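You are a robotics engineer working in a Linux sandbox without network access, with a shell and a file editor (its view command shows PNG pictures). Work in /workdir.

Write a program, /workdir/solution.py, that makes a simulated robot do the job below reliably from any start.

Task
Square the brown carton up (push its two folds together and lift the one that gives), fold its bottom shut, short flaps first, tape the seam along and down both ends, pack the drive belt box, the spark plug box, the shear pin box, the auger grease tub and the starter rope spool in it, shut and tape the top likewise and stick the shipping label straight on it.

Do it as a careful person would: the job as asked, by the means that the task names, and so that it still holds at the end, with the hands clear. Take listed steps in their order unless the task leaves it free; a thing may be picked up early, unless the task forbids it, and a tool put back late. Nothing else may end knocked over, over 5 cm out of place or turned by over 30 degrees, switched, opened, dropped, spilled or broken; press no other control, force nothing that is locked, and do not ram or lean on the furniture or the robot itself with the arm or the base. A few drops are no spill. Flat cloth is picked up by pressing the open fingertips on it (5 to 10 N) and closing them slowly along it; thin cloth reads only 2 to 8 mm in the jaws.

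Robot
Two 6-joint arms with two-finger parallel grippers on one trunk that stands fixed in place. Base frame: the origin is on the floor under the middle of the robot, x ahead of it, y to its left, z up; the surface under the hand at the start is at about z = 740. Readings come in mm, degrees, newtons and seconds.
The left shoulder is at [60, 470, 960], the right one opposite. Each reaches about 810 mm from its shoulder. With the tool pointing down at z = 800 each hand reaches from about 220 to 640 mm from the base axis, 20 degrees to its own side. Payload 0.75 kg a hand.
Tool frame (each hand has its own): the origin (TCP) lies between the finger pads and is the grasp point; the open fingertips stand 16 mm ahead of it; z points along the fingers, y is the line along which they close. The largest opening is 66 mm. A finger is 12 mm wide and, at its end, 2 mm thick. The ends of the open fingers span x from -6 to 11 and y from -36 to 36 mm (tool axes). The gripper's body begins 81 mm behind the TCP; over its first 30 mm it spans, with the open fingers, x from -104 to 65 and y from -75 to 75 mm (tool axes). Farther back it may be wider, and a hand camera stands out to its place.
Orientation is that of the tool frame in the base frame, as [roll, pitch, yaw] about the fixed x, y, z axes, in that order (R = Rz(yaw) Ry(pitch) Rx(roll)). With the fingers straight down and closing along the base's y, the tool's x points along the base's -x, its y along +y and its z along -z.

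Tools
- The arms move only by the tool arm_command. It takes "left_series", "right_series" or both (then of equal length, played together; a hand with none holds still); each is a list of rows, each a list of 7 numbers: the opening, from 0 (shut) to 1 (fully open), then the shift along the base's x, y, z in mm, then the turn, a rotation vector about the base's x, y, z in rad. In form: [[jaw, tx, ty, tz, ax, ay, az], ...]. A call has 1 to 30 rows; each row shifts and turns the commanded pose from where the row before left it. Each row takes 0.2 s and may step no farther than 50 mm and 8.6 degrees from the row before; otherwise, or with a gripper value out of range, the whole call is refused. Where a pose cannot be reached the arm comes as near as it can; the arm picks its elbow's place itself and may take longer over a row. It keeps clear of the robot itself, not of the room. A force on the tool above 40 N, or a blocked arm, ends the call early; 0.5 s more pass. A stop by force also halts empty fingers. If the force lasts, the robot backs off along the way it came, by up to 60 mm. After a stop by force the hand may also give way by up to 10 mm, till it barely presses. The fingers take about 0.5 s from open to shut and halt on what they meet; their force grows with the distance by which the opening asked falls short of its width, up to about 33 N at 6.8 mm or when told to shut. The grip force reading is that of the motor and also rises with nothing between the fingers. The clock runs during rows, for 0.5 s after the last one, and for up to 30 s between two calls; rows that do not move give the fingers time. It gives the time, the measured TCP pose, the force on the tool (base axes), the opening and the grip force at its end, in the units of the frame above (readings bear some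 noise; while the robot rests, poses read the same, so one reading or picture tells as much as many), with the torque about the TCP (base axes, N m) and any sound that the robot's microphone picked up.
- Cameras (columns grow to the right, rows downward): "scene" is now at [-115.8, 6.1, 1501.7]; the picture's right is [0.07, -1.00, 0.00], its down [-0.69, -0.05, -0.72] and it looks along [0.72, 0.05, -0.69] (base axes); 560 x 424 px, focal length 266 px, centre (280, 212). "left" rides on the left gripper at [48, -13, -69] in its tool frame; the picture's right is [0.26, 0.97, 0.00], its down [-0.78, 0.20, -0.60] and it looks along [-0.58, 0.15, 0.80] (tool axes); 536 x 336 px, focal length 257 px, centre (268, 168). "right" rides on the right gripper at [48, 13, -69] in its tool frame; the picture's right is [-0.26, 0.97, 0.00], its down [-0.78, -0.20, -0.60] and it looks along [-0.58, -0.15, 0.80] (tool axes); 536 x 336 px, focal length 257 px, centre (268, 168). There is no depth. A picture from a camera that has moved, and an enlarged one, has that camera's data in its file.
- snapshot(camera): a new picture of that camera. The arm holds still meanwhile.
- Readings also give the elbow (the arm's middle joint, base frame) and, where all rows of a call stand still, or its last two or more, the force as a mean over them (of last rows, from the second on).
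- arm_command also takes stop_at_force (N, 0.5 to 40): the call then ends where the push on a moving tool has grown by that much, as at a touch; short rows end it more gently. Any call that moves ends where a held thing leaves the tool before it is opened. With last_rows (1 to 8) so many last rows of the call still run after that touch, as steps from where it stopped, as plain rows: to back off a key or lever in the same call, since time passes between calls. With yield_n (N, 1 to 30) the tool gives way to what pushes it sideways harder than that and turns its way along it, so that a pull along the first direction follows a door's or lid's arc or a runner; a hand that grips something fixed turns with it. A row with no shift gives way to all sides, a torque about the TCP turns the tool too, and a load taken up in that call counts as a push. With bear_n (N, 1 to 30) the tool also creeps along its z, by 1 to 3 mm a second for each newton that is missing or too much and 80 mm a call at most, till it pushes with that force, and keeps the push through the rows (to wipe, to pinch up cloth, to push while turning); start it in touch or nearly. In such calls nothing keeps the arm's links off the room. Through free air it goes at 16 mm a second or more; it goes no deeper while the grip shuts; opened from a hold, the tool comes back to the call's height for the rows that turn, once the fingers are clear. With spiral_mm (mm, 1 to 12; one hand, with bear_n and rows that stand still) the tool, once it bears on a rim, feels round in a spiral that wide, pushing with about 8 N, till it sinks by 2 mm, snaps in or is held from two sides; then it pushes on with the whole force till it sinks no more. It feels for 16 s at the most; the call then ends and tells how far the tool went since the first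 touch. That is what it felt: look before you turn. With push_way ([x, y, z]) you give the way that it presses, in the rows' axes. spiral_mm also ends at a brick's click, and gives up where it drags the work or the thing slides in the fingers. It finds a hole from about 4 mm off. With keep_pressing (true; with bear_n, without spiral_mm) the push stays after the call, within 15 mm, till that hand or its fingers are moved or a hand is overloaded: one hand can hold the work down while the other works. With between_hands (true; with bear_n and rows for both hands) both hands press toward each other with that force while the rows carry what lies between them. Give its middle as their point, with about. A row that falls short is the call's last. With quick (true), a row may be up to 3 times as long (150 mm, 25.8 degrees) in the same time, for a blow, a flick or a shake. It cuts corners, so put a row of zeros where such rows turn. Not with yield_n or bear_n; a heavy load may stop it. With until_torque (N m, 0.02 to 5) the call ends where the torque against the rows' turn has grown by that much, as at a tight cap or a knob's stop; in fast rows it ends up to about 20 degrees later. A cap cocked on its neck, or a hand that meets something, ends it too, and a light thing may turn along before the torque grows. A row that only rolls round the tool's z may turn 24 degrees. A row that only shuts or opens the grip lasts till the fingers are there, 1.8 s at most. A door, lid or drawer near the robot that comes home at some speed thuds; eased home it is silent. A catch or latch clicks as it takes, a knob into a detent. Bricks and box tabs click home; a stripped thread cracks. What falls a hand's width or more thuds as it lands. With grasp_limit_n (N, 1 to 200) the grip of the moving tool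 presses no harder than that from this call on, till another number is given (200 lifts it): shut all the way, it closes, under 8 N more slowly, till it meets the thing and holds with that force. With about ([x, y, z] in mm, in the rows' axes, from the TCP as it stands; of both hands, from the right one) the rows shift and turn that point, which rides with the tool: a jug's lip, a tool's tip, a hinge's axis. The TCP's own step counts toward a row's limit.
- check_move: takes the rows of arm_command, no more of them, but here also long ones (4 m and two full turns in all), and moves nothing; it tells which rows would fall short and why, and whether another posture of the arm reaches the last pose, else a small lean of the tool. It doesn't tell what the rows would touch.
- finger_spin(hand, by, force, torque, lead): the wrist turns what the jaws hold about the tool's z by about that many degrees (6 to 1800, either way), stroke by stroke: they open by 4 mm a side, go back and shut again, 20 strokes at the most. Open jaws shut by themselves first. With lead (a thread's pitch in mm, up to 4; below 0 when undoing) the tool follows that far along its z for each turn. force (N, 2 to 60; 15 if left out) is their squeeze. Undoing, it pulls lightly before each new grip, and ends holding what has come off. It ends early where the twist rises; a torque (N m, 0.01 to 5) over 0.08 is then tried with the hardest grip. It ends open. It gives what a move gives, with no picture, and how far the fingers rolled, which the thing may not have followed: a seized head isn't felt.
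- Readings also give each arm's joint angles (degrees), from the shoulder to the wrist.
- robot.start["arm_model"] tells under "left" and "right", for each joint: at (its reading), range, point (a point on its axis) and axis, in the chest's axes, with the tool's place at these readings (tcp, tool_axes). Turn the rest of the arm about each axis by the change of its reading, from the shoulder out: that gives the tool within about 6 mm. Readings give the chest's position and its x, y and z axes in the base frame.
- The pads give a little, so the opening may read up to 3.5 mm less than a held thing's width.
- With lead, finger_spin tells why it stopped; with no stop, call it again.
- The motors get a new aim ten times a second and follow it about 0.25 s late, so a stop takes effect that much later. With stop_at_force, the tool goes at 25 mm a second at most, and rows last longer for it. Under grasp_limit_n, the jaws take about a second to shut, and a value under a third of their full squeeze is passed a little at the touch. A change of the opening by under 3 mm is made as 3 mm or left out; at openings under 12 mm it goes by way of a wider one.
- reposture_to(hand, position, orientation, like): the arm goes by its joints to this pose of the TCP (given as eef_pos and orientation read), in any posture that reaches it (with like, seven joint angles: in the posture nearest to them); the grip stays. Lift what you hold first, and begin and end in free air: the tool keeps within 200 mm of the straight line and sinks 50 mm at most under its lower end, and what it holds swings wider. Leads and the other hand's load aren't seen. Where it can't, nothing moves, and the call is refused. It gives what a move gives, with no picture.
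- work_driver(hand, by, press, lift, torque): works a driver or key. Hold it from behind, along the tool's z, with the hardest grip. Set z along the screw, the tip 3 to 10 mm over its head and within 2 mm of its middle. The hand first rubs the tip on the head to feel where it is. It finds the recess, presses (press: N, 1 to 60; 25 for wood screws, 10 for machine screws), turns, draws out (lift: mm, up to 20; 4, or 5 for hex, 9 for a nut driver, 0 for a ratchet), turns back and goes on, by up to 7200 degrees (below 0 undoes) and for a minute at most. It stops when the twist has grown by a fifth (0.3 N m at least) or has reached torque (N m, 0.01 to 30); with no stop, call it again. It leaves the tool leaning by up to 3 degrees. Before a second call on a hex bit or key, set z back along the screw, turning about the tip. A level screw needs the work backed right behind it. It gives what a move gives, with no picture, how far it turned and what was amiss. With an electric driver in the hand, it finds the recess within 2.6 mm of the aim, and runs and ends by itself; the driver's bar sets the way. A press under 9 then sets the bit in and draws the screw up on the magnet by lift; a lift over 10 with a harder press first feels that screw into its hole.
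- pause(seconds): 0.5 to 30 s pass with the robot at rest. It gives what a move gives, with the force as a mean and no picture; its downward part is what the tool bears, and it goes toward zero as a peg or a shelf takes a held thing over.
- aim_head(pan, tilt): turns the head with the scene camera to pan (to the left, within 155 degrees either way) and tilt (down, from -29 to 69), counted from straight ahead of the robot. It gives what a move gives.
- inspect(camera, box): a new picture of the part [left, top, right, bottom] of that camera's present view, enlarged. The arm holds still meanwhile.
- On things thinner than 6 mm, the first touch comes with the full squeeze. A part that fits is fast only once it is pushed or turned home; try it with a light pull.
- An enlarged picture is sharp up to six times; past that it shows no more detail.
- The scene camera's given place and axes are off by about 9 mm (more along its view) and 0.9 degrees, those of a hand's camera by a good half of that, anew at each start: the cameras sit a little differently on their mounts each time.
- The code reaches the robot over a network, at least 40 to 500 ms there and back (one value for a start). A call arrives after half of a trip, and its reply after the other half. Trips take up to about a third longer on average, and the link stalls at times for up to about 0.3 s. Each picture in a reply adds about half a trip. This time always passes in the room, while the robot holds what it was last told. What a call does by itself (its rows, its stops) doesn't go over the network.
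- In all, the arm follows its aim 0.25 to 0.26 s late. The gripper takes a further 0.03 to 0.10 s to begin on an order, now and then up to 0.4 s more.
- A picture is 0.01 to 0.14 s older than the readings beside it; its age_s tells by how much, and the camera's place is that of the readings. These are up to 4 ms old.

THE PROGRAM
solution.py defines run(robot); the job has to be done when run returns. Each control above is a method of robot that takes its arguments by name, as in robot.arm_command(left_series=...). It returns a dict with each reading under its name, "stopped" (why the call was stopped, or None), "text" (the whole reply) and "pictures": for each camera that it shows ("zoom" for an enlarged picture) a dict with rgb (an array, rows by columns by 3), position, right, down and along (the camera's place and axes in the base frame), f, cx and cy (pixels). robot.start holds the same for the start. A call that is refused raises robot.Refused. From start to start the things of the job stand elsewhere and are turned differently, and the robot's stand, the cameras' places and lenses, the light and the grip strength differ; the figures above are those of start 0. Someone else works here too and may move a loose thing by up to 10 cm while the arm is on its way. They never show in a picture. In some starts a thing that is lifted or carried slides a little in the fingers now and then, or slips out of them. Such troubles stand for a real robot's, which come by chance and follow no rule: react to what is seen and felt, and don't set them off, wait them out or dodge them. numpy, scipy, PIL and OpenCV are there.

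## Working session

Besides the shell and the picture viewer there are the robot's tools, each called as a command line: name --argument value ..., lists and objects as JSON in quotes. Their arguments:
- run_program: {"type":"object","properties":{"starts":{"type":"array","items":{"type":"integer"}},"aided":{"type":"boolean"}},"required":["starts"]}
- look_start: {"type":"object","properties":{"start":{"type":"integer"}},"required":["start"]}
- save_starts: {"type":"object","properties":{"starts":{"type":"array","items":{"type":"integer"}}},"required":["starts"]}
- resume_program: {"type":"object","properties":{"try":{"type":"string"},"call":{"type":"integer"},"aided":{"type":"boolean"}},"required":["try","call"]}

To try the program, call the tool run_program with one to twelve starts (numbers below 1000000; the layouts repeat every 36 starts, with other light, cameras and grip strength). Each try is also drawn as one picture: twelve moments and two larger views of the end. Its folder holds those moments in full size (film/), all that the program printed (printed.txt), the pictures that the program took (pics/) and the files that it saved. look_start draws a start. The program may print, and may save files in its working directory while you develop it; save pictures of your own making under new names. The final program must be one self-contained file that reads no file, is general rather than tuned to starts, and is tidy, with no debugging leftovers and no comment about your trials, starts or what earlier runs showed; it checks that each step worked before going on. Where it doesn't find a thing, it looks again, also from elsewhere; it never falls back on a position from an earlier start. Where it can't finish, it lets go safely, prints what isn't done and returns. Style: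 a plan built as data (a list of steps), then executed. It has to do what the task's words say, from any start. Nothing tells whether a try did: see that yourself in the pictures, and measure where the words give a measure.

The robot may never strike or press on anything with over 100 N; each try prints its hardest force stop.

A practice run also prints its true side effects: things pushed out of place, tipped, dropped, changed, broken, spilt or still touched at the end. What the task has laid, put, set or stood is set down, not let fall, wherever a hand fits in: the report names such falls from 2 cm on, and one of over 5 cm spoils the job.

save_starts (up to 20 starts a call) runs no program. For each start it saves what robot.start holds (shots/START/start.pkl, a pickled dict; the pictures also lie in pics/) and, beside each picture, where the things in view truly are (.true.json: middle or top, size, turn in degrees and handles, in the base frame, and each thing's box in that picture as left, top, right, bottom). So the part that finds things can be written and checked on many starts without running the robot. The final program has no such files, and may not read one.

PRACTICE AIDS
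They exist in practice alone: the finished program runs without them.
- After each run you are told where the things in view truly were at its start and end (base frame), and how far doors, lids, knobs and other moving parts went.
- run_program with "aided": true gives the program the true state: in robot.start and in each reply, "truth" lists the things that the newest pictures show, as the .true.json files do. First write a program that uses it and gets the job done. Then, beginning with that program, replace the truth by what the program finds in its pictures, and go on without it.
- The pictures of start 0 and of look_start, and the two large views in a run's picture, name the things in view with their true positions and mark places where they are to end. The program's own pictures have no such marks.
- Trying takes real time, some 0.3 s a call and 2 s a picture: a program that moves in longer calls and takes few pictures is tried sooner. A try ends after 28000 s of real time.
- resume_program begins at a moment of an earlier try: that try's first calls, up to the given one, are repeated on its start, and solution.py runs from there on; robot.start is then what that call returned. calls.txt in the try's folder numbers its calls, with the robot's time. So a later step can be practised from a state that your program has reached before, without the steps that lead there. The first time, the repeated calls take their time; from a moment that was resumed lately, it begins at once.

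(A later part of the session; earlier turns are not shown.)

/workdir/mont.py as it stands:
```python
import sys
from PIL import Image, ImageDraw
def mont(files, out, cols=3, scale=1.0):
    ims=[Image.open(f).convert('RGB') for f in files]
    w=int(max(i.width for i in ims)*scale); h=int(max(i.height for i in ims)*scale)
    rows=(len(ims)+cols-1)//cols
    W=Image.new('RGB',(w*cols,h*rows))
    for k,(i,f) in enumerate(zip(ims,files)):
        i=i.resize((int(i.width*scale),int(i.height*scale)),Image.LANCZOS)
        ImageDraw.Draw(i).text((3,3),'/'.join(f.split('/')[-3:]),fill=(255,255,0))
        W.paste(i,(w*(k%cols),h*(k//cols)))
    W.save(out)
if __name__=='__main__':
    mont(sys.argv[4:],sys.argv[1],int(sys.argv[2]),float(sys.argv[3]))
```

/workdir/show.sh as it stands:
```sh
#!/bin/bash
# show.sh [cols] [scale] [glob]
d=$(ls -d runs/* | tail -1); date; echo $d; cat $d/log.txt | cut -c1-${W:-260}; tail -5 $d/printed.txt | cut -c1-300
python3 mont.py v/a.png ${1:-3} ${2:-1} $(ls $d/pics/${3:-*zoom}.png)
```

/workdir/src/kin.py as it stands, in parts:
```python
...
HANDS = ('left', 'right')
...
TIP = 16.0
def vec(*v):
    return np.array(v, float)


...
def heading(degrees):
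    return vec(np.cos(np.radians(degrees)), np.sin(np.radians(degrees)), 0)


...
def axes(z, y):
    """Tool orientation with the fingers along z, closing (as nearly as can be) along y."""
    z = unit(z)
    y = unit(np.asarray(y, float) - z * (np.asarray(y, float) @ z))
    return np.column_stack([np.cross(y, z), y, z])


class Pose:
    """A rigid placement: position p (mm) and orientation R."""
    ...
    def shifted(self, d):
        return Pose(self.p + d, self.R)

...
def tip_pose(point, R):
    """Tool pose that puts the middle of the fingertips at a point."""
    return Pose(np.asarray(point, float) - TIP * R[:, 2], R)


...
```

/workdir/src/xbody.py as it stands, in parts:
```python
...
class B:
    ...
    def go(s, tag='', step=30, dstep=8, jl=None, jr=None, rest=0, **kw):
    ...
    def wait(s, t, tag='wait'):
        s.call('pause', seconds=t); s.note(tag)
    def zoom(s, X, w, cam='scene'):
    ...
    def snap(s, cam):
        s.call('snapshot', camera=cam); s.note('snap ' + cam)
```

```bash
cd /workdir; ./show.sh
```

```text
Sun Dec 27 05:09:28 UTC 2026
runs/007_start21
#0 t=0.0 start || LW=2.0 carton[404, -7, 742]y-90t0
#1 t=2.0 look | l p[281.5 104.9 906. ] e[1.5 1.9 6. ] 0.6d F[ 1.2 -1.3  2.6] w66.1 | r p[ 282.2 -266.5  904.6] e[2.2 0.5 4.6] 0.7d F[3.3 3.3 0.2] w66.1 || LW=2.0 carton[404, -7, 742]y-90t0
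   !! joints right look 30.942757076192265 38.26125499229481 [ 60.4  11.3 147.1 -72.3  24.1 128.3]
#2 t=3.7 look | l p[265.7 103.2 798.7] e[3.7 0.2 8.7] 0.8d F[ 0.8 -1.3  1.4] w66.1 | r p[ 265.5 -268.   797.7] e[ 3.5  4.  12.7] 1.1d F[1.8 0.7 2. ] w66.1 || LW=2.0 carton[404, -7, 742]y-90t0
#4 t=3.7 zoom || LW=2.0 RW=2.0 carton[404, -7, 742]y-90t0
#6 t=3.7 zoom || LW=2.0 carton[404, -7, 742]y-90t0
   !! joints right look 34.70508703646587 32.90423003187715 [ 42.7  -2.4 125.2   0.   57.2  42.7]
#7 t=6.6 look | l p[277.4 107.3 883.7] e[ -2.6   4.3 -16.3] 1.6d F[ 0.4  0.  -3.4] w66.1 | r p[ 273.5 -269.9  901. ] e[-6.5 -2.9  1. ] 0.9d F[-0.9  0.2 -2.5] w66.1 || LW=2.0 carton[404, -7, 742]y-90t0
#8 t=8.5 above | l p[400.2 128.3 814.5] e[-3.8  3.3  2. ] 0.6d F[-3.1  3.1  1.2] w0.0 | r p[ 399.4 -283.6  826.3] e[-4.6 -1.6 10.3] 0.6d F[-3.8 -2.8  0.2] w0.0 || LW=2.0 carton[404, -7, 742]y-90t0
#9 t=10.5 down | l p[399.1 128.7 759.3] e[-4.9  3.7  1.8] 0.4d F[-2.8  3.   2.5] w0.0 | r p[ 404.6 -281.8  771.5] e[ 0.6  0.2 13.5] 0.7d F[ 0.9 -0.1  1.4] w0.0 || LW=2.0 carton[404, -7, 742]y-90t0
#10 t=11.8 in | l p[401.  118.6 759.2] e[-3.   5.6  1.7] 0.6d F[-3.7  4.   3.1] w0.0 | r p[ 401.3 -272.8  766. ] e[-2.7 -4.8  8. ] 0.6d F[-3.7 -3.8  1.6] w0.0 || LW=2.0 carton[404, -8, 742]y-90t0
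#11 t=12.7 in | l p[402.8 117.6 759. ] e[-1.2 10.6  1.5] 1.3d F[-6.5 13.3  6.8] w0.0 | r p[ 402.1 -273.2  765.8] e[ -1.9 -11.2   7.8] 0.8d F[ -5.9 -11.    4.4] w0.0 || LW=2.0 carton[404, -8, 742]y-90t0
#12 t=13.7 in | l p[405.6 116.8 758.5] e[ 1.6 15.8  1. ] 1.6d F[-9.2 19.  10.9] w0.0 | r p[ 402.9 -273.6  765.9] e[ -1.1 -17.6   7.9] 1.2d F[ -7.  -16.5   7.9] w0.0 || LW=2.0 carton[407, -9, 742]y-90t0
#13 t=14.7 in | l p[409.2 115.6 758.3] e[ 5.2 20.6  0.8] 2.2d F[-9.3 28.1 15.1] w0.0 | r p[ 404.1 -274.3  765.9] e[  0.1 -24.3   7.9] 2.0d F[ -9.3 -25.1  11.3] w0.0 || LW=2.0 carton[410, -9, 742]y-91t0
#14 t=15.9 in | l p[413.  115.2 758.8] e[0. 0. 0.] 0.0d F[1.9 1.9 1.5] w0.0 | r p[ 406.  -275.2  766. ] e[0. 0. 0.] 0.0d F[1.9 0.2 1. ] w0.0 STOP row 1 (left hand): the force on the tool passed its limit at 40  || LW=2.0 carton[413, -10, 742]y-91t0
#15 t=15.9 zoom || LW=2.0 carton[413, -10, 742]y-91t0
#16 t=17.8 lift | r p[ 403.3 -276.8  776.1] e[-2.7 -1.6 -9.9] 0.9d F[ 3.   2.  -3.1] w0.0 || LW=2.0 carton[413, -10, 742]y-91t0
#17 t=19.3 lower | r p[ 407.6 -274.3  771. ] e[1.6 0.9 5. ] 0.6d F[-1.8 -1.3  2.1] w0.0 || LW=2.0 carton[413, -10, 742]y-91t0
#18 t=20.9 out | l p[409.8 145.1 758. ] e[-3.2 -6.1 -0.8] 0.5d F[ 2.2 -5.2  1.2] w0.0 | r p[ 403.2 -311.9  758.6] e[-2.8  1.3 -7.4] 1.1d F[ 4.5  1.2 -3.5] w0.0 || LW=2.0 carton[408, 19, 742]y-92t0 gun[466, -494, 769]y21t0
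#19 t=23.0 above | l p[404.8 153.8 797.6] e[ -7.8   2.9 -14.9] 1.9d F[-1.2  0.1 -4.1] w0.0 | r p[ 398.  -263.5  808.8] e[-0.1  2.3 -3.7] 0.8d F[ 4.3  1.4 -1.6] w0.0 || LW=2.0 carton[395, 30, 768]y-96t7
#20 t=24.9 down | l p[408.4 150.8 761.8] e[-4.2 -0.1  4.3] 0.5d F[-4.1  3.2  2.8] w0.0 | r p[ 397.4 -265.   765.2] e[-0.7  0.8  4.7] 0.9d F[-1.1  0.1  1.8] w0.0 || LW=2.0 carton[398, 25, 744]y-96t1
#21 t=26.2 in | l p[410.3 140.4 762.2] e[-1.9  1.5  4.7] 0.4d F[-3.5  3.6  2.1] w0.0 | r p[ 397.4 -252.2  763.6] e[-1.1 -0.4  3.1] 0.8d F[-4.4 -2.5  3.3] w0.0 || LW=2.0 carton[400, 15, 744]y-96t1
#22 t=27.1 in | l p[412.9 140.4 760.7] e[0.9 7.5 3.2] 0.4d F[-4.5  9.6  3. ] w0.0 | r p[ 400.2 -251.7  763.3] e[ 1.4 -5.9  2.8] 1.2d F[-4.6 -8.4  3.6] w0.0 || LW=2.0 carton[404, 15, 743]y-95t1
#23 t=28.1 in | l p[415.1 140.  758.9] e[ 3.3 13.1  1.4] 0.6d F[-6.1 16.9  6.6] w0.0 | r p[ 402.  -251.5  763.1] e[  3.  -11.7   2.6] 1.9d F[ -6.6 -16.3   9.1] w0.0 || LW=2.0 carton[406, 15, 742]y-95t0
#24 t=29.0 in | l p[416.9 139.6 758.5] e[ 5.3 18.7  1. ] 1.0d F[-8.3 27.4 12.4] w0.0 | r p[ 405.8 -251.7  763.1] e[  6.6 -17.9   2.6] 2.7d F[ -8.5 -24.6  12. ] w0.0 || LW=2.0 carton[409, 15, 742]y-95t0
#25 t=30.3 in | l p[419.9 139.1 758.6] e[0. 0. 0.] 0.0d F[-0.5  3.2  7. ] w0.0 | r p[ 409.5 -251.7  762.9] e[0. 0. 0.] 0.0d F[ 0.1 -2.2  4.7] w0.0 STOP row 1 (left hand): the force on the tool passed its limit at 40  || LW=2.0 carton[412, 14, 742]y-95t0
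#26 t=30.3 zoom || LW=2.0 carton[412, 14, 742]y-95t0
#27 t=32.1 lift | r p[ 407.5 -252.8  774.2] e[-2.  -1.1 -8.7] 0.8d F[ 4.2  1.7 -4.5] w0.0 || LW=2.0 carton[411, 13, 742]y-95t0
#28 t=33.7 lower | r p[ 409.8 -251.5  768.6] e[0.3 0.2 5.7] 1.0d F[-2.  -1.5  5.4] w0.0 || LW=2.0 carton[411, 13, 742]y-95t0
#29 t=35.2 out | l p[421.1 169.8 758.2] e[-0.1 -5.3 -0.4] 0.5d F[ 2.7 -4.5  2.7] w0.0 | r p[ 411.7 -287.9  764.3] e[3.5 1.8 1.4] 0.5d F[ 3.5  0.6 -1.5] w0.0 || LW=2.0 carton[413, 44, 742]y-95t0
#30 t=36.5 above | l p[419.  177.3 798.7] e[ -5.5   1.8 -13.8] 2.0d F[-0.9 -0.6 -4.5] w0.0 | r p[ 384.4 -241.3  805.8] e[-4.1 -5.4 -9.1] 1.6d F[-0.2 -0.6 -3.1] w0.0 || LW=2.0 carton[404, 55, 769]y-98t7
#31 t=38.5 down | l p[421.3 175.1 762.7] e[-3.2 -0.4  5.2] 0.4d F[-3.6  1.6  2.3] w0.0 | r p[ 390.2 -236.9  766.4] e[ 1.7 -1.   6.5] 0.9d F[0.8 0.2 2.9] w0.0 || LW=2.0 carton[405, 50, 744]y-99t1
#32 t=39.8 in | l p[423.6 164.9 761.7] e[0.1 1.4 4.2] 0.4d F[-4.1  3.9  2. ] w0.0 | r p[ 387.7 -226.   762.7] e[-2.  -4.1  2.8] 0.5d F[-4.4 -3.9  2.2] w0.0 || LW=2.0 carton[408, 40, 744]y-99t1
#33 t=40.7 in | l p[425.3 165.3 760.8] e[2.4 7.7 3.3] 0.3d F[-5.8 11.2  4.8] w0.0 | r p[ 389.  -225.5  761.2] e[-1.3 -9.6  1.3] 0.3d F[ -5.1 -11.6   5.2] w0.0 || LW=2.0 carton[410, 41, 743]y-99t1
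#34 t=41.9 in | l p[427.4 165.4 760.6] e[ 5.  13.8  3.1] 0.6d F[-6.5 18.1  8.3] w0.0 | r p[ 392.  -225.   760.9] e[  1.2 -15.    1. ] 0.8d F[ -7.8 -19.3  11. ] w0.0 || LW=2.0 carton[412, 41, 743]y-99t1
#35 t=42.8 in | l p[429.7 165.5 759.7] e[ 7.8 19.9  2.2] 1.0d F[-7.4 25.8 10.2] w0.0 | r p[ 394.6 -224.8  761.5] e[  3.3 -20.8   1.6] 1.3d F[-10.9 -27.2  13.8] w0.0 || LW=2.0 carton[414, 41, 742]y-98t0
#36 t=44.0 in | l p[431.2 165.9 759.5] e[0. 0. 0.] 0.0d F[0.9 1.7 3.4] w0.0 | r p[ 397.5 -224.   762. ] e[0. 0. 0.] 0.0d F[ 0.6 -1.   3.2] w0.0 STOP row 1 (right hand): the force on the tool passed its limit at 43 || LW=2.0 carton[416, 41, 742]y-98t0
#37 t=44.0 zoom || LW=2.0 carton[416, 41, 742]y-98t0
#38 t=45.9 lift | r p[ 394.6 -225.3  771.8] e[ -2.9  -1.3 -10.2] 0.8d F[ 4.2  2.7 -4.2] w0.0 || LW=2.0 carton[415, 40, 746]y-99t1
#39 t=47.4 lower | r p[ 398.5 -223.5  766.1] e[1.  0.5 4.1] 0.7d F[ 0.1 -0.3  1.1] w0.0 || LW=2.0 carton[417, 42, 744]y-98t0
#40 t=48.9 out | l p[419.  164.4 764.4] e[-15.3 -37.4   4.9] 2.8d F[  2.1 -35.1  -3.9] w0.0 | r p[ 383.3 -225.7  767.8] e[-10.9  36.2   5.8] 3.7d F[ 4.  36.6 -2.5] w0.0 || LW=2.0 carton[403, 39, 748]y-98t1
```

View /workdir/v/a.png

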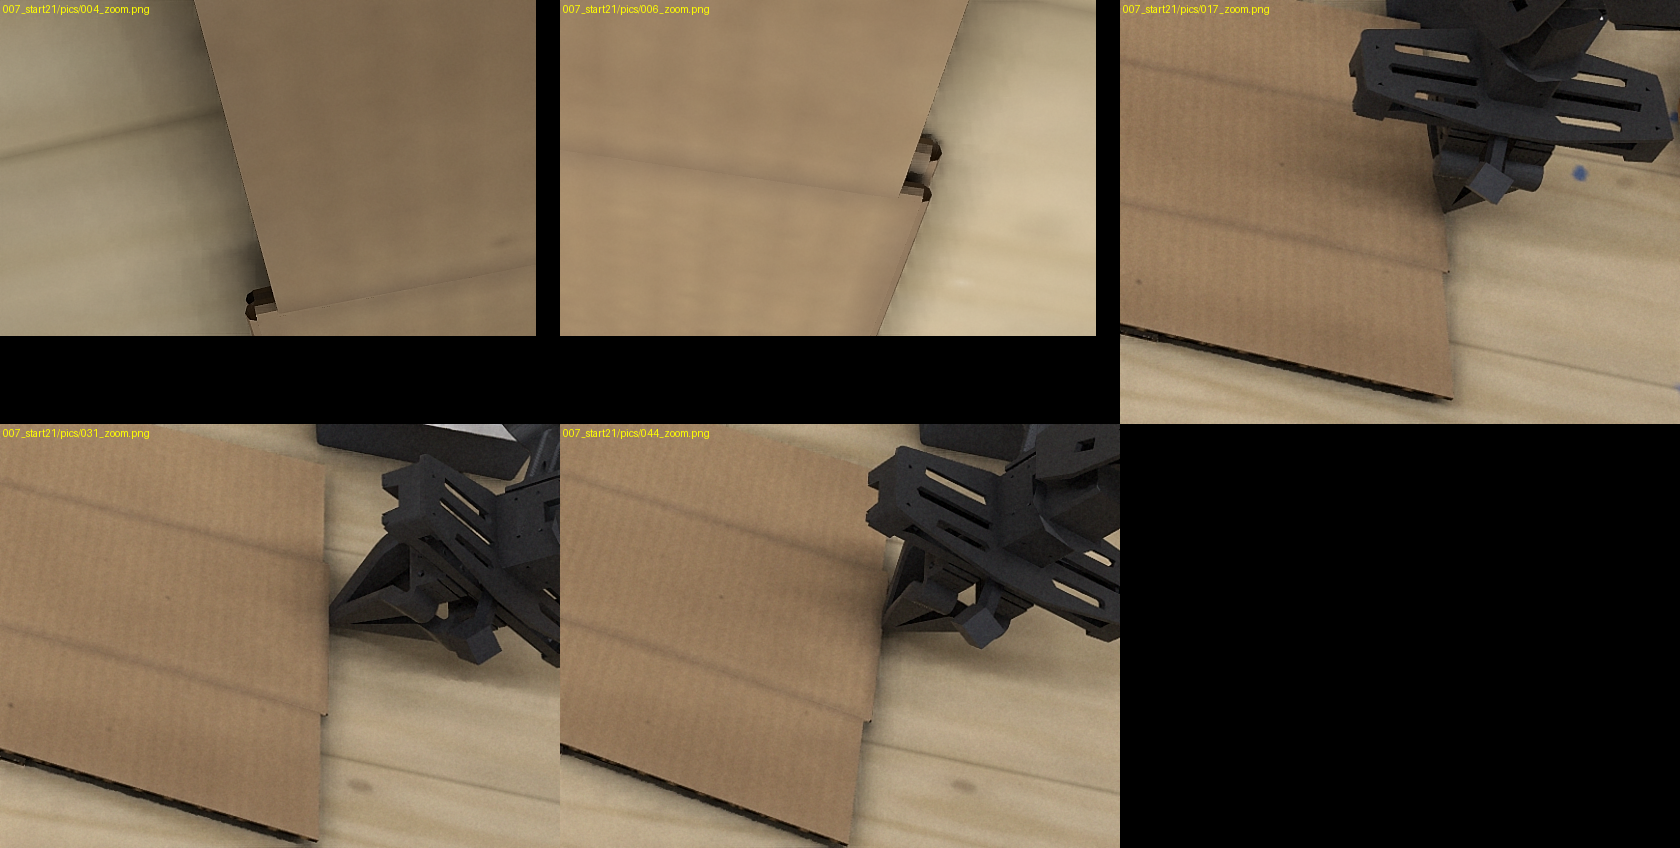

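```bash
cd /workdir; cat > src/e1.py <<'EOF'
def run(robot):
    b = B(robot)
    c = b.T['brown carton']; cx, cy = c['centre'][:2]; u = heading(c['yaw'] + 180); n = np.cross(u, Z)
    v = {404: 0, 431: 1, 442: 2, 385: 3}[int(cx)]
    P = lambda s, z: vec(cx, cy, z) + s * u
    jaw = 0; lifter = 'right'
    if v == 0: RL = axes(-u * 1.0 - Z, u); RR = axes(u * 0.15 - Z, u)
    if v == 1: RL = axes(-u * 0.6 - Z, -n); RR = axes(u * 0.3 - Z, n); jaw = 0.6
    if v == 2: RL = axes(-u * 1.0 - Z, u); RR = axes(u * 0.15 - Z, u); lifter = 'left'
    if v == 3: RL = axes(-u * 0.42 - Z, -n); RR = axes(u * 0.42 - Z, n); jaw = 0.6; lifter = 'left'
    b.go('above', left=tip_pose(P(128, 800), RL), right=tip_pose(P(-278, 800), RR), jl=jaw, jr=jaw)
    b.go('down', left=tip_pose(P(128, 741), RL), right=tip_pose(P(-278, 739), RR), step=10)
    b.go('in', left=b.cmd['left'].shifted(-u * 18), right=b.cmd['right'].shifted(u * 18), step=6)
    for i in range(8):
        b.go('in', left=b.cmd['left'].shifted(-u * 4), right=b.cmd['right'].shifted(u * 4), step=6)
        if max(np.linalg.norm(b.last[h + '_contact_force']) for h in HANDS) > 27: break
    b.zoom(P(-75, 748), 80)
    for i in range(5):
        b.go('lift', step=5, **{lifter: b.cmd[lifter].shifted(Z * 12 + u * (1 if lifter == 'right' else -1) * i * .7)})
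    b.zoom(P(-75, 748), 80)
EOF
cat src/kin.py src/xbody.py src/e1.py > solution.py
```

```text
(no output)
```

run_program --starts '[21,18,28,29]' --aided true

```text
start 21: the program ran to its end; ended at 17 s after 13 calls; force stops 0; side effects: spares is still touched; spares right is still touched; spares back is still touched; picture: runs/008_start21/film.png
truly, at the start (base frame, mm): brown carton middle [404.0, -7.0, 742.0], turned -90.0 degrees; drive belt box middle [486.0, 378.0, 753.0], turned -20.0 degrees; brown carton inside top [359.0, -7.0, 818.0], turned -90.0 degrees; spark plug box middle [555.0, 232.0, 752.0], turned 143.0 degrees; shear pin box middle [352.0, 229.0, 754.0], turned -177.0 degrees; auger grease tub middle [466.0, 240.0, 758.0], turned -174.0 degrees; starter rope spool middle [222.0, 149.0, 755.0], turned 144.0 degrees; shipping label middle [565.0, -312.0, 815.0], turned -91.0 degrees; brown carton back wall middle [404.0, -156.0, 751.0], turned to 178.0 degrees (shut 90.0, open 0.0); brown carton back bottom flap middle [315.0, -157.0, 751.0], turned to 0.0 degrees (shut 90.0, open 0.0); brown carton back top flap middle [493.0, -156.0, 751.0], turned to 0.0 degrees (shut 90.0, open 0.0); brown carton left wall middle [404.0, 29.0, 748.0], turned to 2.0 degrees (shut 90.0, open 0.0); brown carton front bottom flap middle [315.0, -7.0, 742.0], turned to 0.0 degrees (shut 90.0, open 0.0); brown carton front top flap middle [493.0, -6.0, 742.0], turned to 0.0 degrees (shut 90.0, open 0.0); brown carton left bottom flap middle [319.0, 28.0, 748.0], turned to 0.0 degrees (shut 90.0, open 0.0); brown carton left top flap middle [489.0, 29.0, 748.0], turned to 0.0 degrees (shut 90.0, open 0.0)
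truly, at the end (base frame, mm): brown carton middle [410.0, -11.0, 755.0], turned -91.0 degrees; drive belt box middle [486.0, 378.0, 753.0], turned -20.0 degrees; brown carton inside top [366.0, -1.0, 831.0], turned -91.0 degrees; spark plug box middle [555.0, 232.0, 752.0], turned 143.0 degrees; shear pin box middle [324.0, 222.0, 754.0], turned 180.0 degrees; auger grease tub middle [466.0, 240.0, 758.0], turned -174.0 degrees; starter rope spool middle [222.0, 149.0, 755.0], turned 144.0 degrees; shipping label middle [565.0, -312.0, 815.0], turned -91.0 degrees; brown carton right wall middle [405.0, -194.0, 778.0], turned to 2.0 degrees (shut 90.0, open 0.0); brown carton left wall middle [411.0, 25.0, 757.0], turned to 2.0 degrees (shut 90.0, open 0.0); brown carton left bottom flap middle [326.0, 27.0, 758.0], turned to 0.0 degrees (shut 90.0, open 0.0); brown carton right bottom flap middle [321.0, -192.0, 779.0], turned to -0.0 degrees (shut 90.0, open 0.0); brown carton back wall middle [406.0, -158.0, 781.0], turned to 178.0 degrees (shut 90.0, open 0.0); brown carton left top flap middle [496.0, 23.0, 757.0], turned to 0.0 degrees (shut 90.0, open 0.0); brown carton front bottom flap middle [321.0, -8.0, 755.0], turned to 0.0 degrees (shut 90.0, open 0.0); brown carton back bottom flap middle [318.0, -156.0, 781.0], turned to 0.0 degrees (shut 90.0, open 0.0)
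truly, parts that move: brown carton back wall turns from 90 (shut) to 0 (open) degrees: 178 at the start, 178 to 178 on the way, 178 at the end; brown carton back bottom flap turns from 90 (shut) to 0 (open) degrees: 0 at the start, 0 to 0 on the way, 0 at the end; brown carton back top flap turns from 90 (shut) to 0 (open) degrees: 0 at the start, 0 to 0 on the way, 0 at the end; brown carton left wall turns from 90 (shut) to 0 (open) degrees: 2 at the start, 2 to 2 on the way, 2 at the end; brown carton front bottom flap turns from 90 (shut) to 0 (open) degrees: 0 at the start, 0 to 0 on the way, 0 at the end; brown carton front top flap turns from 90 (shut) to 0 (open) degrees: 0 at the start, 0 to 0 on the way, 0 at the end; brown carton left bottom flap turns from 90 (shut) to 0 (open) degrees: 0 at the start, 0 to 0 on the way, 0 at the end; brown carton left top flap turns from 90 (shut) to 0 (open) degrees: 0 at the start, 0 to 0 on the way, 0 at the end

start 18: the program ran to its end; ended at 16 s after 14 calls; force stops 0; side effects: spares right is still touched; spares left is still touched; picture: runs/008_start18/film.png
truly, at the start (base frame, mm): brown carton middle [431.0, -11.0, 742.0], turned -82.0 degrees; drive belt box middle [271.0, 302.0, 753.0], turned 99.0 degrees; brown carton inside top [387.0, -18.0, 818.0], turned -82.0 degrees; spark plug box middle [483.0, 262.0, 752.0], turned -173.0 degrees; shear pin box middle [218.0, 47.0, 754.0], turned 82.0 degrees; auger grease tub middle [596.0, -55.0, 758.0], turned 33.0 degrees; starter rope spool middle [365.0, 240.0, 755.0], turned 125.0 degrees; shipping label middle [567.0, -380.0, 815.0], turned -88.0 degrees; brown carton back bottom flap middle [365.0, -172.0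, 751.0], turned to 0.0 degrees (shut 90.0, open 0.0); brown carton back wall middle [453.0, -160.0, 751.0], turned to 178.0 degrees (shut 90.0, open 0.0); brown carton front bottom flap middle [343.0, -24.0, 742.0], turned to 0.0 degrees (shut 90.0, open 0.0); brown carton left bottom flap middle [342.0, 11.0, 748.0], turned to 0.0 degrees (shut 90.0, open 0.0); brown carton left wall middle [426.0, 23.0, 748.0], turned to 2.0 degrees (shut 90.0, open 0.0); brown carton back top flap middle [541.0, -147.0, 751.0], turned to 0.0 degrees (shut 90.0, open 0.0); brown carton front top flap middle [519.0, 2.0, 742.0], turned to 0.0 degrees (shut 90.0, open 0.0); brown carton left top flap middle [510.0, 36.0, 748.0], turned to 0.0 degrees (shut 90.0, open 0.0)
truly, at the end (base frame, mm): brown carton middle [438.0, -13.0, 755.0], turned -84.0 degrees; drive belt box middle [271.0, 302.0, 753.0], turned 99.0 degrees; brown carton inside top [393.0, -8.0, 831.0], turned -84.0 degrees; spark plug box middle [483.0, 262.0, 752.0], turned -173.0 degrees; shear pin box middle [218.0, 47.0, 754.0], turned 82.0 degrees; auger grease tub middle [596.0, -55.0, 758.0], turned 33.0 degrees; starter rope spool middle [365.0, 240.0, 755.0], turned 125.0 degrees; shipping label middle [567.0, -380.0, 815.0], turned -88.0 degrees; brown carton left wall middle [434.0, 23.0, 757.0], turned to 2.0 degrees (shut 90.0, open 0.0); brown carton left bottom flap middle [350.0, 15.0, 757.0], turned to 0.0 degrees (shut 90.0, open 0.0); brown carton back wall middle [452.0, -160.0, 782.0], turned to 178.0 degrees (shut 90.0, open 0.0); brown carton left top flap middle [519.0, 31.0, 757.0], turned to 0.0 degrees (shut 90.0, open 0.0); brown carton right bottom flap middle [371.0, -203.0, 780.0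], turned to -0.0 degrees (shut 90.0, open 0.0); brown carton front bottom flap middle [349.0, -21.0, 755.0], turned to 0.1 degrees (shut 90.0, open 0.0); brown carton back top flap middle [541.0, -151.0, 782.0], turned to 0.0 degrees (shut 90.0, open 0.0); brown carton front top flap middle [526.0, -4.0, 755.0], turned to 0.0 degrees (shut 90.0, open 0.0)
truly, parts that move: brown carton back bottom flap turns from 90 (shut) to 0 (open) degrees: 0 at the start, 0 to 0 on the way, 0 at the end; brown carton back wall turns from 90 (shut) to 0 (open) degrees: 178 at the start, 178 to 178 on the way, 178 at the end; brown carton front bottom flap turns from 90 (shut) to 0 (open) degrees: 0 at the start, 0 to 0.1 on the way, 0.1 at the end; brown carton left bottom flap turns from 90 (shut) to 0 (open) degrees: 0 at the start, 0 to 0 on the way, 0 at the end; brown carton left wall turns from 90 (shut) to 0 (open) degrees: 2 at the start, 2 to 2 on the way, 2 at the end; brown carton back top flap turns from 90 (shut) to 0 (open) degrees: 0 at the start, 0 to 0 on the way, 0 at the end; brown carton front top flap turns from 90 (shut) to 0 (open) degrees: 0 at the start, 0 to 0 on the way, 0 at the end; brown carton left top flap turns from 90 (shut) to 0 (open) degrees: 0 at the start, 0 to 0 on the way, 0 at the end

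start 28: the program ran to its end; ended at 24 s after 18 calls; force stops 1, the hardest at 47 N; side effects: none; picture: runs/008_start28/film.png
truly, at the start (base frame, mm): brown carton middle [442.0, 9.0, 742.0], turned -81.0 degrees; drive belt box middle [613.0, 302.0, 753.0], turned 86.0 degrees; brown carton inside top [398.0, 2.0, 818.0], turned -81.0 degrees; spark plug box middle [356.0, 289.0, 752.0], turned -67.0 degrees; shear pin box middle [232.0, 370.0, 754.0], turned -44.0 degrees; auger grease tub middle [458.0, 248.0, 758.0], turned 145.0 degrees; starter rope spool middle [434.0, 365.0, 755.0], turned 161.0 degrees; shipping label middle [474.0, -314.0, 815.0], turned -86.0 degrees; brown carton left bottom flap middle [353.0, 31.0, 748.0], turned to 0.0 degrees (shut 90.0, open 0.0); brown carton front bottom flap middle [354.0, -5.0, 742.0], turned to 0.0 degrees (shut 90.0, open 0.0); brown carton back bottom flap middle [377.0, -153.0, 751.0], turned to 0.0 degrees (shut 90.0, open 0.0); brown carton left wall middle [437.0, 43.0, 748.0], turned to 2.0 degrees (shut 90.0, open 0.0); brown carton back wall middle [464.0, -139.0, 751.0], turned to 178.0 degrees (shut 90.0, open 0.0); brown carton left top flap middle [521.0, 56.0, 748.0], turned to 0.0 degrees (shut 90.0, open 0.0); brown carton front top flap middle [530.0, 22.0, 742.0], turned to 0.0 degrees (shut 90.0, open 0.0); brown carton back top flap middle [552.0, -126.0, 751.0], turned to 0.0 degrees (shut 90.0, open 0.0)
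truly, at the end (base frame, mm): brown carton middle [442.0, 9.0, 742.0], turned -81.0 degrees; drive belt box middle [613.0, 302.0, 753.0], turned 86.0 degrees; brown carton inside top [398.0, 2.0, 818.0], turned -81.0 degrees; spark plug box middle [356.0, 289.0, 752.0], turned -67.0 degrees; shear pin box middle [232.0, 370.0, 754.0], turned -44.0 degrees; auger grease tub middle [458.0, 248.0, 758.0], turned 145.0 degrees; starter rope spool middle [434.0, 365.0, 755.0], turned 161.0 degrees; shipping label middle [474.0, -314.0, 815.0], turned -86.0 degrees; brown carton back wall middle [464.0, -139.0, 751.0], turned to 178.0 degrees (shut 90.0, open 0.0); brown carton left wall middle [437.0, 43.0, 748.0], turned to 2.0 degrees (shut 90.0, open 0.0); label feeder middle [500.0, -312.0, 777.0], turned -86.0 degrees; brown carton right bottom flap middle [386.0, -187.0, 744.0], turned to -0.0 degrees (shut 90.0, open 0.0); brown carton left bottom flap middle [353.0, 31.0, 748.0], turned to 0.0 degrees (shut 90.0, open 0.0); brown carton back bottom flap middle [377.0, -153.0, 751.0], turned to 0.0 degrees (shut 90.0, open 0.0); brown carton back top flap middle [552.0, -126.0, 751.0], turned to 0.0 degrees (shut 90.0, open 0.0); brown carton left top flap middle [521.0, 56.0, 748.0], turned to 0.0 degrees (shut 90.0, open 0.0)
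truly, parts that move: brown carton left bottom flap turns from 90 (shut) to 0 (open) degrees: 0 at the start, 0 to 0 on the way, 0 at the end; brown carton front bottom flap turns from 90 (shut) to 0 (open) degrees: 0 at the start, 0 to 0 on the way, 0 at the end; brown carton back bottom flap turns from 90 (shut) to 0 (open) degrees: 0 at the start, 0 to 0 on the way, 0 at the end; brown carton left wall turns from 90 (shut) to 0 (open) degrees: 2 at the start, 2 to 2 on the way, 2 at the end; brown carton back wall turns from 90 (shut) to 0 (open) degrees: 178 at the start, 178 to 178 on the way, 178 at the end; brown carton left top flap turns from 90 (shut) to 0 (open) degrees: 0 at the start, 0 to 0 on the way, 0 at the end; brown carton front top flap turns from 90 (shut) to 0 (open) degrees: 0 at the start, 0 to 0 on the way, 0 at the end; brown carton back top flap turns from 90 (shut) to 0 (open) degrees: 0 at the start, 0 to 0 on the way, 0 at the end

start 29: the program ran to its end; ended at 19 s after 18 calls; force stops 1, the hardest at 55 N; side effects: none; picture: runs/008_start29/film.png
truly, at the start (base frame, mm): brown carton middle [385.0, -47.0, 742.0], turned -71.0 degrees; drive belt box middle [589.0, 136.0, 753.0], turned -164.0 degrees; brown carton inside top [342.0, -62.0, 818.0], turned -71.0 degrees; spark plug box middle [311.0, 332.0, 752.0], turned -144.0 degrees; shear pin box middle [362.0, 189.0, 754.0], turned -124.0 degrees; auger grease tub middle [470.0, 241.0, 758.0], turned 97.0 degrees; starter rope spool middle [574.0, -25.0, 755.0], turned 66.0 degrees; shipping label middle [551.0, -354.0, 815.0], turned -100.0 degrees; brown carton back bottom flap middle [349.0, -218.0, 751.0], turned to 0.0 degrees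 (shut 90.0, open 0.0); brown carton front bottom flap middle [301.0, -76.0, 742.0], turned to 0.0 degrees (shut 90.0, open 0.0); brown carton back wall middle [433.0, -189.0, 751.0], turned to 178.0 degrees (shut 90.0, open 0.0); brown carton left bottom flap middle [293.0, -41.0, 748.0], turned to 0.0 degrees (shut 90.0, open 0.0); brown carton left wall middle [373.0, -14.0, 748.0], turned to 2.0 degrees (shut 90.0, open 0.0); brown carton back top flap middle [517.0, -161.0, 751.0], turned to 0.0 degrees (shut 90.0, open 0.0); brown carton left top flap middle [454.0, 13.0, 748.0], turned to 0.0 degrees (shut 90.0, open 0.0); brown carton front top flap middle [469.0, -19.0, 742.0], turned to 0.0 degrees (shut 90.0, open 0.0)
truly, at the end (base frame, mm): brown carton middle [385.0, -47.0, 742.0], turned -71.0 degrees; drive belt box middle [589.0, 136.0, 753.0], turned -164.0 degrees; brown carton inside top [342.0, -62.0, 818.0], turned -71.0 degrees; spark plug box middle [311.0, 332.0, 752.0], turned -144.0 degrees; shear pin box middle [362.0, 189.0, 754.0], turned -124.0 degrees; auger grease tub middle [470.0, 241.0, 758.0], turned 97.0 degrees; starter rope spool middle [574.0, -25.0, 755.0], turned 66.0 degrees; shipping label middle [551.0, -354.0, 815.0], turned -100.0 degrees; brown carton back wall middle [433.0, -189.0, 751.0], turned to 178.0 degrees (shut 90.0, open 0.0); brown carton left wall middle [373.0, -14.0, 748.0], turned to 2.0 degrees (shut 90.0, open 0.0); brown carton back bottom flap middle [349.0, -218.0, 751.0], turned to 0.0 degrees (shut 90.0, open 0.0); brown carton left top flap middle [454.0, 13.0, 748.0], turned to 0.0 degrees (shut 90.0, open 0.0); brown carton left bottom flap middle [293.0, -41.0, 748.0], turned to 0.0 degrees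 (shut 90.0, open 0.0); brown carton back top flap middle [517.0, -161.0, 751.0], turned to 0.0 degrees (shut 90.0, open 0.0); brown carton front top flap middle [469.0, -19.0, 742.0], turned to 0.0 degrees (shut 90.0, open 0.0); label feeder middle [576.0, -359.0, 777.0], turned -100.0 degrees
truly, parts that move: brown carton back bottom flap turns from 90 (shut) to 0 (open) degrees: 0 at the start, 0 to 0 on the way, 0 at the end; brown carton front bottom flap turns from 90 (shut) to 0 (open) degrees: 0 at the start, 0 to 0 on the way, 0 at the end; brown carton back wall turns from 90 (shut) to 0 (open) degrees: 178 at the start, 178 to 178 on the way, 178 at the end; brown carton left bottom flap turns from 90 (shut) to 0 (open) degrees: 0 at the start, 0 to 0 on the way, 0 at the end; brown carton left wall turns from 90 (shut) to 0 (open) degrees: 2 at the start, 2 to 2 on the way, 2 at the end; brown carton back top flap turns from 90 (shut) to 0 (open) degrees: 0 at the start, 0 to 0 on the way, 0 at the end; brown carton left top flap turns from 90 (shut) to 0 (open) degrees: 0 at the start, 0 to 0 on the way, 0 at the end; brown carton front top flap turns from 90 (shut) to 0 (open) degrees: 0 at the start, 0 to 0 on the way, 0 at the end
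```

```bash
cd /workdir; for d in $(ls -d runs/* | tail -4); do echo $d; grep -v zoom $d/log.txt | tail -7 | cut -c1-230; done; python3 mont.py v/a.png 4 0.85 $(for d in $(ls -d runs/* | tail -4); do ls $d/pics/*zoom.png; done)
```

```text
runs/008_start18
#6 t=8.9 in | l p[417.8 109.8 758.4] e[ 1.6 15.6  3.7] 2.1d F[-10.   18.5  12. ] w40.5 | r p[ 466.  -281.5  756.1] e[ -0.2 -20.4   1.8] 1.9d F[ -2.7 -14.6   1.9] w39.9 || LW=2.0 carton[436, -11, 742]y-84t0
#7 t=9.8 in | l p[419.6 109.1 758.6] e[ 2.8 18.9  3.9] 2.3d F[-10.7  23.6  14.3] w40.8 | r p[ 467.  -282.1  755.5] e[  1.4 -24.9   1.2] 2.2d F[ -2.7 -18.9   2.1] w39.9 || LW=2.0 carton[437, -12, 742]y-84t0
#9 t=11.1 lift | r p[ 464.8 -282.9  756. ] e[ -0.8 -25.7 -10.3] 2.6d F[ -0.1 -16.9  -2.7] w39.9 || LW=2.0 carton[437, -12, 742]y-84t0
#10 t=12.4 lift | r p[ 462.1 -283.6  761.4] e[ -3.4 -27.1 -16.9] 3.3d F[  0.8 -17.   -3.9] w39.9 || LW=2.0 carton[436, -13, 744]y-85t1
#11 t=13.6 lift | r p[ 462.7 -283.1  773.2] e[ -2.6 -28.  -17.1] 3.3d F[  1.2 -16.9  -3.4] w39.9 || LW=2.0 carton[437, -13, 747]y-85t3
#12 t=14.8 lift | r p[ 463.8 -282.3  784.7] e[ -1.2 -29.3 -17.6] 3.5d F[  1.  -18.6  -2.8] w39.9 || LW=2.0 carton[437, -13, 751]y-85t5
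#13 t=16.0 lift | r p[ 465.2 -280.8  798.2] e[  0.6 -30.6 -16.1] 3.5d F[  1.6 -18.4  -2.2] w39.9 || LW=2.0 carton[438, -13, 755]y-84t7
runs/008_start21
#5 t=8.1 in | l p[407.3 119.3 756.4] e[ 3.3 13.   4.1] 1.4d F[-7.2 16.2  8.7] w0.0 | r p[ 402.6 -275.5  761.3] e[ -1.4 -14.1   6.5] 0.9d F[ -6.4 -16.8   7.8] w0.0 || LW=2.0 carton[408, -9, 742]y-90t0
#6 t=9.0 in | l p[408.2 118.4 756.3] e[ 4.2 16.1  4. ] 1.2d F[-10.4  24.3  16.8] w0.0 | r p[ 403.6 -275.8  761.3] e[ -0.4 -18.4   6.5] 1.1d F[ -8.2 -20.3   8.7] w0.0 || LW=2.0 carton[409, -9, 742]y-90t0
#8 t=10.7 lift | r p[ 399.8 -276.7  761.5] e[ -4.2 -19.3  -5.3] 2.2d F[ -1.6 -15.5  -1. ] w0.0 || LW=2.0 carton[409, -11, 742]y-91t0
#9 t=12.1 lift | r p[ 396.6 -276.7  767.9] e[ -7.4 -20.  -10.9] 2.9d F[ -0.4 -14.6  -4.4] w0.0 || LW=2.0 carton[409, -11, 744]y-92t1
#10 t=13.4 lift | r p[ 397.4 -276.4  779.2] e[ -6.6 -21.1 -11.6] 3.0d F[ -0.7 -16.2  -2.3] w0.0 || LW=2.0 carton[409, -11, 747]y-92t3
#11 t=14.8 lift | r p[ 398.5 -275.6  789.9] e[ -5.5 -22.4 -12.9] 3.1d F[ -0.1 -17.5  -2.7] w0.0 || LW=2.0 carton[409, -11, 751]y-92t4
#12 t=16.1 lift | r p[ 400.1 -273.9  804.1] e[ -3.9 -23.5 -10.7] 3.1d F[ -0.4 -19.2  -0.1] w0.0 || LW=2.0 carton[410, -11, 755]y-91t6
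runs/008_start28
#10 t=14.0 in | l p[426.5 104.8 809.6] e[ 1.5  0.1 13.8] 1.4d F[-3.5  3.4  1.9] w0.0 | r p[ 474.6 -217.6  836.8] e[ 0.1 -3.7  3.4] 0.3d F[-5.  -1.7 -0.2] w0.0 || LW=2.0 carton[442, 9, 742]y-81t0
#11 t=15.1 in | l p[428.1 100.5 809.7] e[ 2.5 -0.2 13.9] 1.5d F[-4.2  2.6  1.8] w0.0 | r p[ 473.3 -213.5  836.8] e[-0.6 -3.6  3.4] 0.2d F[-5.1 -3.3  0.3] w0.0 || LW=2.0 carton[442, 9, 742]y-81t0
#13 t=17.3 lift | l p[426.  102.  807.2] e[ 0.4  1.3 -0.6] 0.4d F[ 0.3  0.1 -2.2] w0.0 || LW=2.0 carton[442, 9, 742]y-81t0
#14 t=18.7 lift | l p[425.4 102.4 814.7] e[-0.3  2.4 -5.1] 0.7d F[ 0.1  0.5 -3. ] w0.0 || LW=2.0 carton[442, 9, 742]y-81t0
#15 t=20.2 lift | l p[426.4 100.7 826.5] e[ 0.4  2.1 -5.3] 0.6d F[ 0.2  0.4 -3.3] w0.0 || LW=2.0 carton[442, 9, 742]y-81t0
#16 t=21.7 lift | l p[426.5  98.1 837.5] e[ 0.2  1.5 -6.3] 0.7d F[ 0.3  0.1 -3.6] w0.0 || LW=2.0 carton[442, 9, 742]y-81t0
#17 t=23.2 lift | l p[427.4  95.8 849. ] e[ 0.7  2.  -6.8] 0.7d F[-1.   0.  -3.2] w0.0 || LW=2.0 carton[442, 9, 742]y-81t0
runs/008_start29
#10 t=11.8 in | l p[357.5  41.  804. ] e[ 3.8 -0.6 14.1] 1.6d F[-3.9  3.8  1.2] w40.0 | r p[ 459.5 -275.3  813.4] e[ 1.5 -1.6 -4.3] 0.5d F[ 4.4  1.3 -1. ] w39.4 || LW=2.0 carton[385, -47, 742]y-71t0
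#11 t=12.6 in | l p[358.9  36.9 803.7] e[ 3.9 -0.9 13.8] 1.6d F[-3.6  5.7  1.8] w40.0 | r p[ 457.7 -271.3  813. ] e[ 1.  -1.4 -4.7] 0.5d F[ 3.5  0.1 -1.4] w39.4 || LW=2.0 carton[385, -47, 742]y-71t0
#13 t=13.9 lift | l p[356.6  38.5 804.1] e[1.6 0.7 2.2] 0.4d F[-0.9  1.2 -1.8] w40.0 || LW=2.0 carton[385, -47, 742]y-71t0
#14 t=15.1 lift | l p[355.   39.4 806. ] e[-0.2  2.2 -7.9] 0.7d F[ 0.1  0.9 -3. ] w40.0 || LW=2.0 carton[385, -47, 742]y-71t0
#15 t=16.3 lift | l p[355.8  37.8 818.8] e[ 0.1  2.  -7.1] 0.6d F[-1.   0.2 -3.5] w40.0 || LW=2.0 carton[385, -47, 742]y-71t0
#16 t=17.5 lift | l p[357.8  35.  829.4] e[ 1.5  1.1 -8.5] 0.6d F[-1.2  0.9 -3.6] w40.0 || LW=2.0 carton[385, -47, 742]y-71t0
#17 t=18.7 lift | l p[359.6  32.6 841.7] e[ 2.3  1.4 -8.2] 0.6d F[-0.2  1.4 -2.8] w40.0 || LW=2.0 carton[385, -47, 742]y-71t0
```

```bash
cd /workdir; cat > src/e1.py <<'EOF'
def finger_pose(point, R, side, width=66):
    return Pose(np.asarray(point, float) - TIP * R[:, 2] - side * (width / 2 + 1) * R[:, 1], R)
def run(robot):
    b = B(robot)
    c = b.T['brown carton']; cx, cy = c['centre'][:2]; u = heading(c['yaw'] + 180); n = np.cross(u, Z)
    P = lambda f, s, z: vec(cx, cy, z) + s * u + f * n
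    RR = axes(u * 0.6 - Z, u)
    RL = axes(-u * np.cos(np.radians(35)) - Z * np.sin(np.radians(35)), -Z)
    RL = axes(RL[:, 2], Z) if RL[0, 0] > 0 else RL
    side = 1 if RL[2, 1] < 0 else -1
    b.go('above', left=finger_pose(P(-112, -15, 790), RL, side), right=tip_pose(P(0, -210, 790), RR), jl=1, jr=0)
    b.go('press', right=tip_pose(P(0, -210, 742), RR), step=10)
    b.go('down', left=finger_pose(P(-112, -15, 765), RL, side), step=10)
    b.go('touch', left=finger_pose(P(-112, -15, 735), RL, side), step=3, stop_at_force=3)
    b.zoom(P(-100, -40, 748), 45)
    b.go('slide', left=b.cmd['left'].shifted(-u * 25 - Z * 5), step=4)
    b.zoom(P(-100, -40, 748), 45)
    b.go('slide', left=b.cmd['left'].shifted(-u * 25 - Z * 3), step=4)
    b.zoom(P(-100, -40, 748), 45)
    b.snap('left')
    p0 = b.cmd['left']
    for a in (20, 40, 60, 80):
        b.go('raise', left=p0.shifted(61 * (1 - np.cos(np.radians(a))) * n + (61 * np.sin(np.radians(a)) + 10) * Z), step=6)
    b.zoom(P(-100, -40, 748), 45)
    b.go('off', left=b.cmd['left'].shifted(-n * 30), step=10)
    b.go('off', left=b.cmd['left'].shifted(u * 60 + Z * 40), step=10)
    b.wait(5)
    b.zoom(P(-100, -40, 748), 45)
EOF
cat src/kin.py src/xbody.py src/e1.py > solution.py
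```

```text
(no output)
```

run_program --starts '[21]' --aided true

```text
start 21: the program ran to its end; ended at 30 s after 19 calls; force stops 0; side effects: spares back is still touched; picture: runs/009_start21/film.png
truly, at the start (base frame, mm): brown carton middle [404.0, -7.0, 742.0], turned -90.0 degrees; drive belt box middle [486.0, 378.0, 753.0], turned -20.0 degrees; brown carton inside top [359.0, -7.0, 818.0], turned -90.0 degrees; spark plug box middle [555.0, 232.0, 752.0], turned 143.0 degrees; shear pin box middle [352.0, 229.0, 754.0], turned -177.0 degrees; auger grease tub middle [466.0, 240.0, 758.0], turned -174.0 degrees; starter rope spool middle [222.0, 149.0, 755.0], turned 144.0 degrees; shipping label middle [565.0, -312.0, 815.0], turned -91.0 degrees; brown carton back wall middle [404.0, -156.0, 751.0], turned to 178.0 degrees (shut 90.0, open 0.0); brown carton back bottom flap middle [315.0, -157.0, 751.0], turned to 0.0 degrees (shut 90.0, open 0.0); brown carton back top flap middle [493.0, -156.0, 751.0], turned to 0.0 degrees (shut 90.0, open 0.0); brown carton left wall middle [404.0, 29.0, 748.0], turned to 2.0 degrees (shut 90.0, open 0.0); brown carton front bottom flap middle [315.0, -7.0, 742.0], turned to 0.0 degrees (shut 90.0, open 0.0); brown carton front top flap middle [493.0, -6.0, 742.0], turned to 0.0 degrees (shut 90.0, open 0.0); brown carton left bottom flap middle [319.0, 28.0, 748.0], turned to 0.0 degrees (shut 90.0, open 0.0); brown carton left top flap middle [489.0, 29.0, 748.0], turned to 0.0 degrees (shut 90.0, open 0.0)
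truly, at the end (base frame, mm): brown carton middle [372.0, -12.0, 745.0], turned -80.0 degrees; drive belt box middle [486.0, 378.0, 753.0], turned -20.0 degrees; brown carton inside top [329.0, -22.0, 822.0], turned -80.0 degrees; shear pin box middle [352.0, 229.0, 754.0], turned -177.0 degrees; auger grease tub middle [466.0, 240.0, 758.0], turned -174.0 degrees; starter rope spool middle [222.0, 149.0, 755.0], turned 144.0 degrees; shipping label middle [565.0, -312.0, 815.0], turned -91.0 degrees; brown carton back wall middle [398.0, -159.0, 750.0], turned to 178.0 degrees (shut 90.0, open 0.0); brown carton back bottom flap middle [310.0, -175.0, 749.0], turned to 0.4 degrees (shut 90.0, open 0.0); brown carton back top flap middle [485.0, -144.0, 750.0], turned to 0.0 degrees (shut 90.0, open 0.0); brown carton left bottom flap middle [283.0, 8.0, 753.0], turned to 0.4 degrees (shut 90.0, open 0.0); brown carton front bottom flap middle [285.0, -27.0, 745.0], turned to -0.1 degrees (shut 90.0, open 0.0); brown carton left wall middle [366.0, 23.0, 753.0], turned to 2.0 degrees (shut 90.0, open 0.0); brown carton left top flap middle [450.0, 37.0, 753.0], turned to 0.0 degrees (shut 90.0, open 0.0); label feeder middle [591.0, -313.0, 777.0], turned -91.0 degrees; red tape gun middle [466.0, -494.0, 769.0], turned 21.0 degrees
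truly, parts that move: brown carton back wall turns from 90 (shut) to 0 (open) degrees: 178 at the start, 178 to 178 on the way, 178 at the end; brown carton back bottom flap turns from 90 (shut) to 0 (open) degrees: 0 at the start, 0 to 0.4 on the way, 0.4 at the end; brown carton back top flap turns from 90 (shut) to 0 (open) degrees: 0 at the start, 0 to 0 on the way, 0 at the end; brown carton left wall turns from 90 (shut) to 0 (open) degrees: 2 at the start, 2 to 2 on the way, 2 at the end; brown carton front bottom flap turns from 90 (shut) to 0 (open) degrees: 0 at the start, -0.1 to 0 on the way, -0.1 at the end; brown carton front top flap turns from 90 (shut) to 0 (open) degrees: 0 at the start, 0 to 0 on the way, -0 at the end; brown carton left bottom flap turns from 90 (shut) to 0 (open) degrees: 0 at the start, 0 to 0.5 on the way, 0.4 at the end; brown carton left top flap turns from 90 (shut) to 0 (open) degrees: 0 at the start, 0 to 0 on the way, 0 at the end
```

```bash
cd /workdir; ./show.sh
```

```text
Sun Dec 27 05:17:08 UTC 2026
runs/009_start21
#0 t=0.0 start || LW=2.0 carton[404, -7, 742]y-90t0
#1 t=3.0 above | l p[292.4 -22.6 829.2] e[0.4 5.8 2.2] 1.0d F[-1.8  3.1  2.9] w66.1 | r p[ 403.9 -224.9  815.7] e[-0.1  0.3 12. ] 1.2d F[1.1 0.3 2.7] w0.0 || LW=2.0 carton[404, -7, 742]y-90t0
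#2 t=4.7 press | r p[ 402.4 -225.9  766.1] e[-1.6 -0.7 10.4] 1.0d F[ 0.5 -0.6  2.4] w0.0 || LW=2.0 carton[404, -7, 745]y-90t2
#3 t=6.0 down | l p[291.1 -22.2 802.9] e[-0.9  6.2  0.9] 1.0d F[-1.4  4.   2.7] w66.1 || LW=2.0 carton[404, -7, 746]y-90t2
#4 t=7.8 touch | l p[290.7 -23.  793.1] e[0. 0. 0.] 0.0d F[-0.2  0.6  2.8] w65.5 STOP row 5 (left hand): the force on the tool changed by as much as w || LW=2.0 carton[404, -7, 745]y-90t2
#5 t=7.8 zoom || LW=2.0 carton[404, -7, 745]y-90t2
#6 t=10.3 slide | l p[289.7 -49.4 794.4] e[-1.  -1.4  6.3] 0.4d F[-1.8  4.3  1.8] w66.1 || LW=2.0 carton[404, -7, 746]y-90t2
#7 t=10.3 zoom || LW=2.0 carton[404, -7, 746]y-90t2
#8 t=12.8 slide | l p[290.7 -73.5 795. ] e[ 0.  -0.5  9.9] 0.8d F[-4.4 11.2  9.2] w65.8 || LW=2.0 carton[373, -13, 746]y-80t2
#9 t=12.8 zoom || LW=2.0 carton[372, -13, 745]y-80t2
#10 t=12.8 snap left || LW=2.0 carton[372, -13, 745]y-80t2
#11 t=15.4 raise | l p[288.8 -71.5 797.7] e[ -5.6   1.5 -18.3] 1.9d F[ 0.9 -2.3 -3.4] w66.1 || LW=2.0 carton[372, -12, 745]y-80t2
#12 t=17.0 raise | l p[299.2 -70.  811.9] e[ -5.8   3.  -22.4] 2.2d F[ 0.  -0.1 -3.1] w66.1 || LW=2.0 carton[372, -12, 745]y-80t2
#13 t=18.5 raise | l p[316. -72. 826.] e[ -5.2   1.  -21.9] 2.2d F[-1.  -1.6 -2.5] w66.1 || LW=2.0 carton[372, -12, 745]y-80t2
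#14 t=20.1 raise | l p[336.3 -72.8 840.9] e[ -4.8   0.2 -14.3] 1.6d F[-0.6  1.2 -1.2] w66.1 || LW=2.0 carton[372, -12, 745]y-80t2
#15 t=20.1 zoom || LW=2.0 carton[372, -12, 745]y-80t2
#16 t=21.8 off | l p[309.4 -74.5 838.1] e[ -1.7  -1.5 -17.1] 1.5d F[ 4.3 -4.5 -3.4] w66.1 || LW=2.0 carton[372, -12, 745]y-80t2
#17 t=24.1 off | l p[310.2 -18.9 884. ] e[ -0.9  -5.9 -11.2] 1.1d F[ 2.6 -4.3 -2.3] w66.1 || LW=2.0 carton[372, -12, 745]y-80t2
#18 t=29.8 wait || LW=2.0 carton[372, -12, 745]y-80t2
#19 t=29.8 zoom || LW=2.0 carton[372, -12, 745]y-80t2
```

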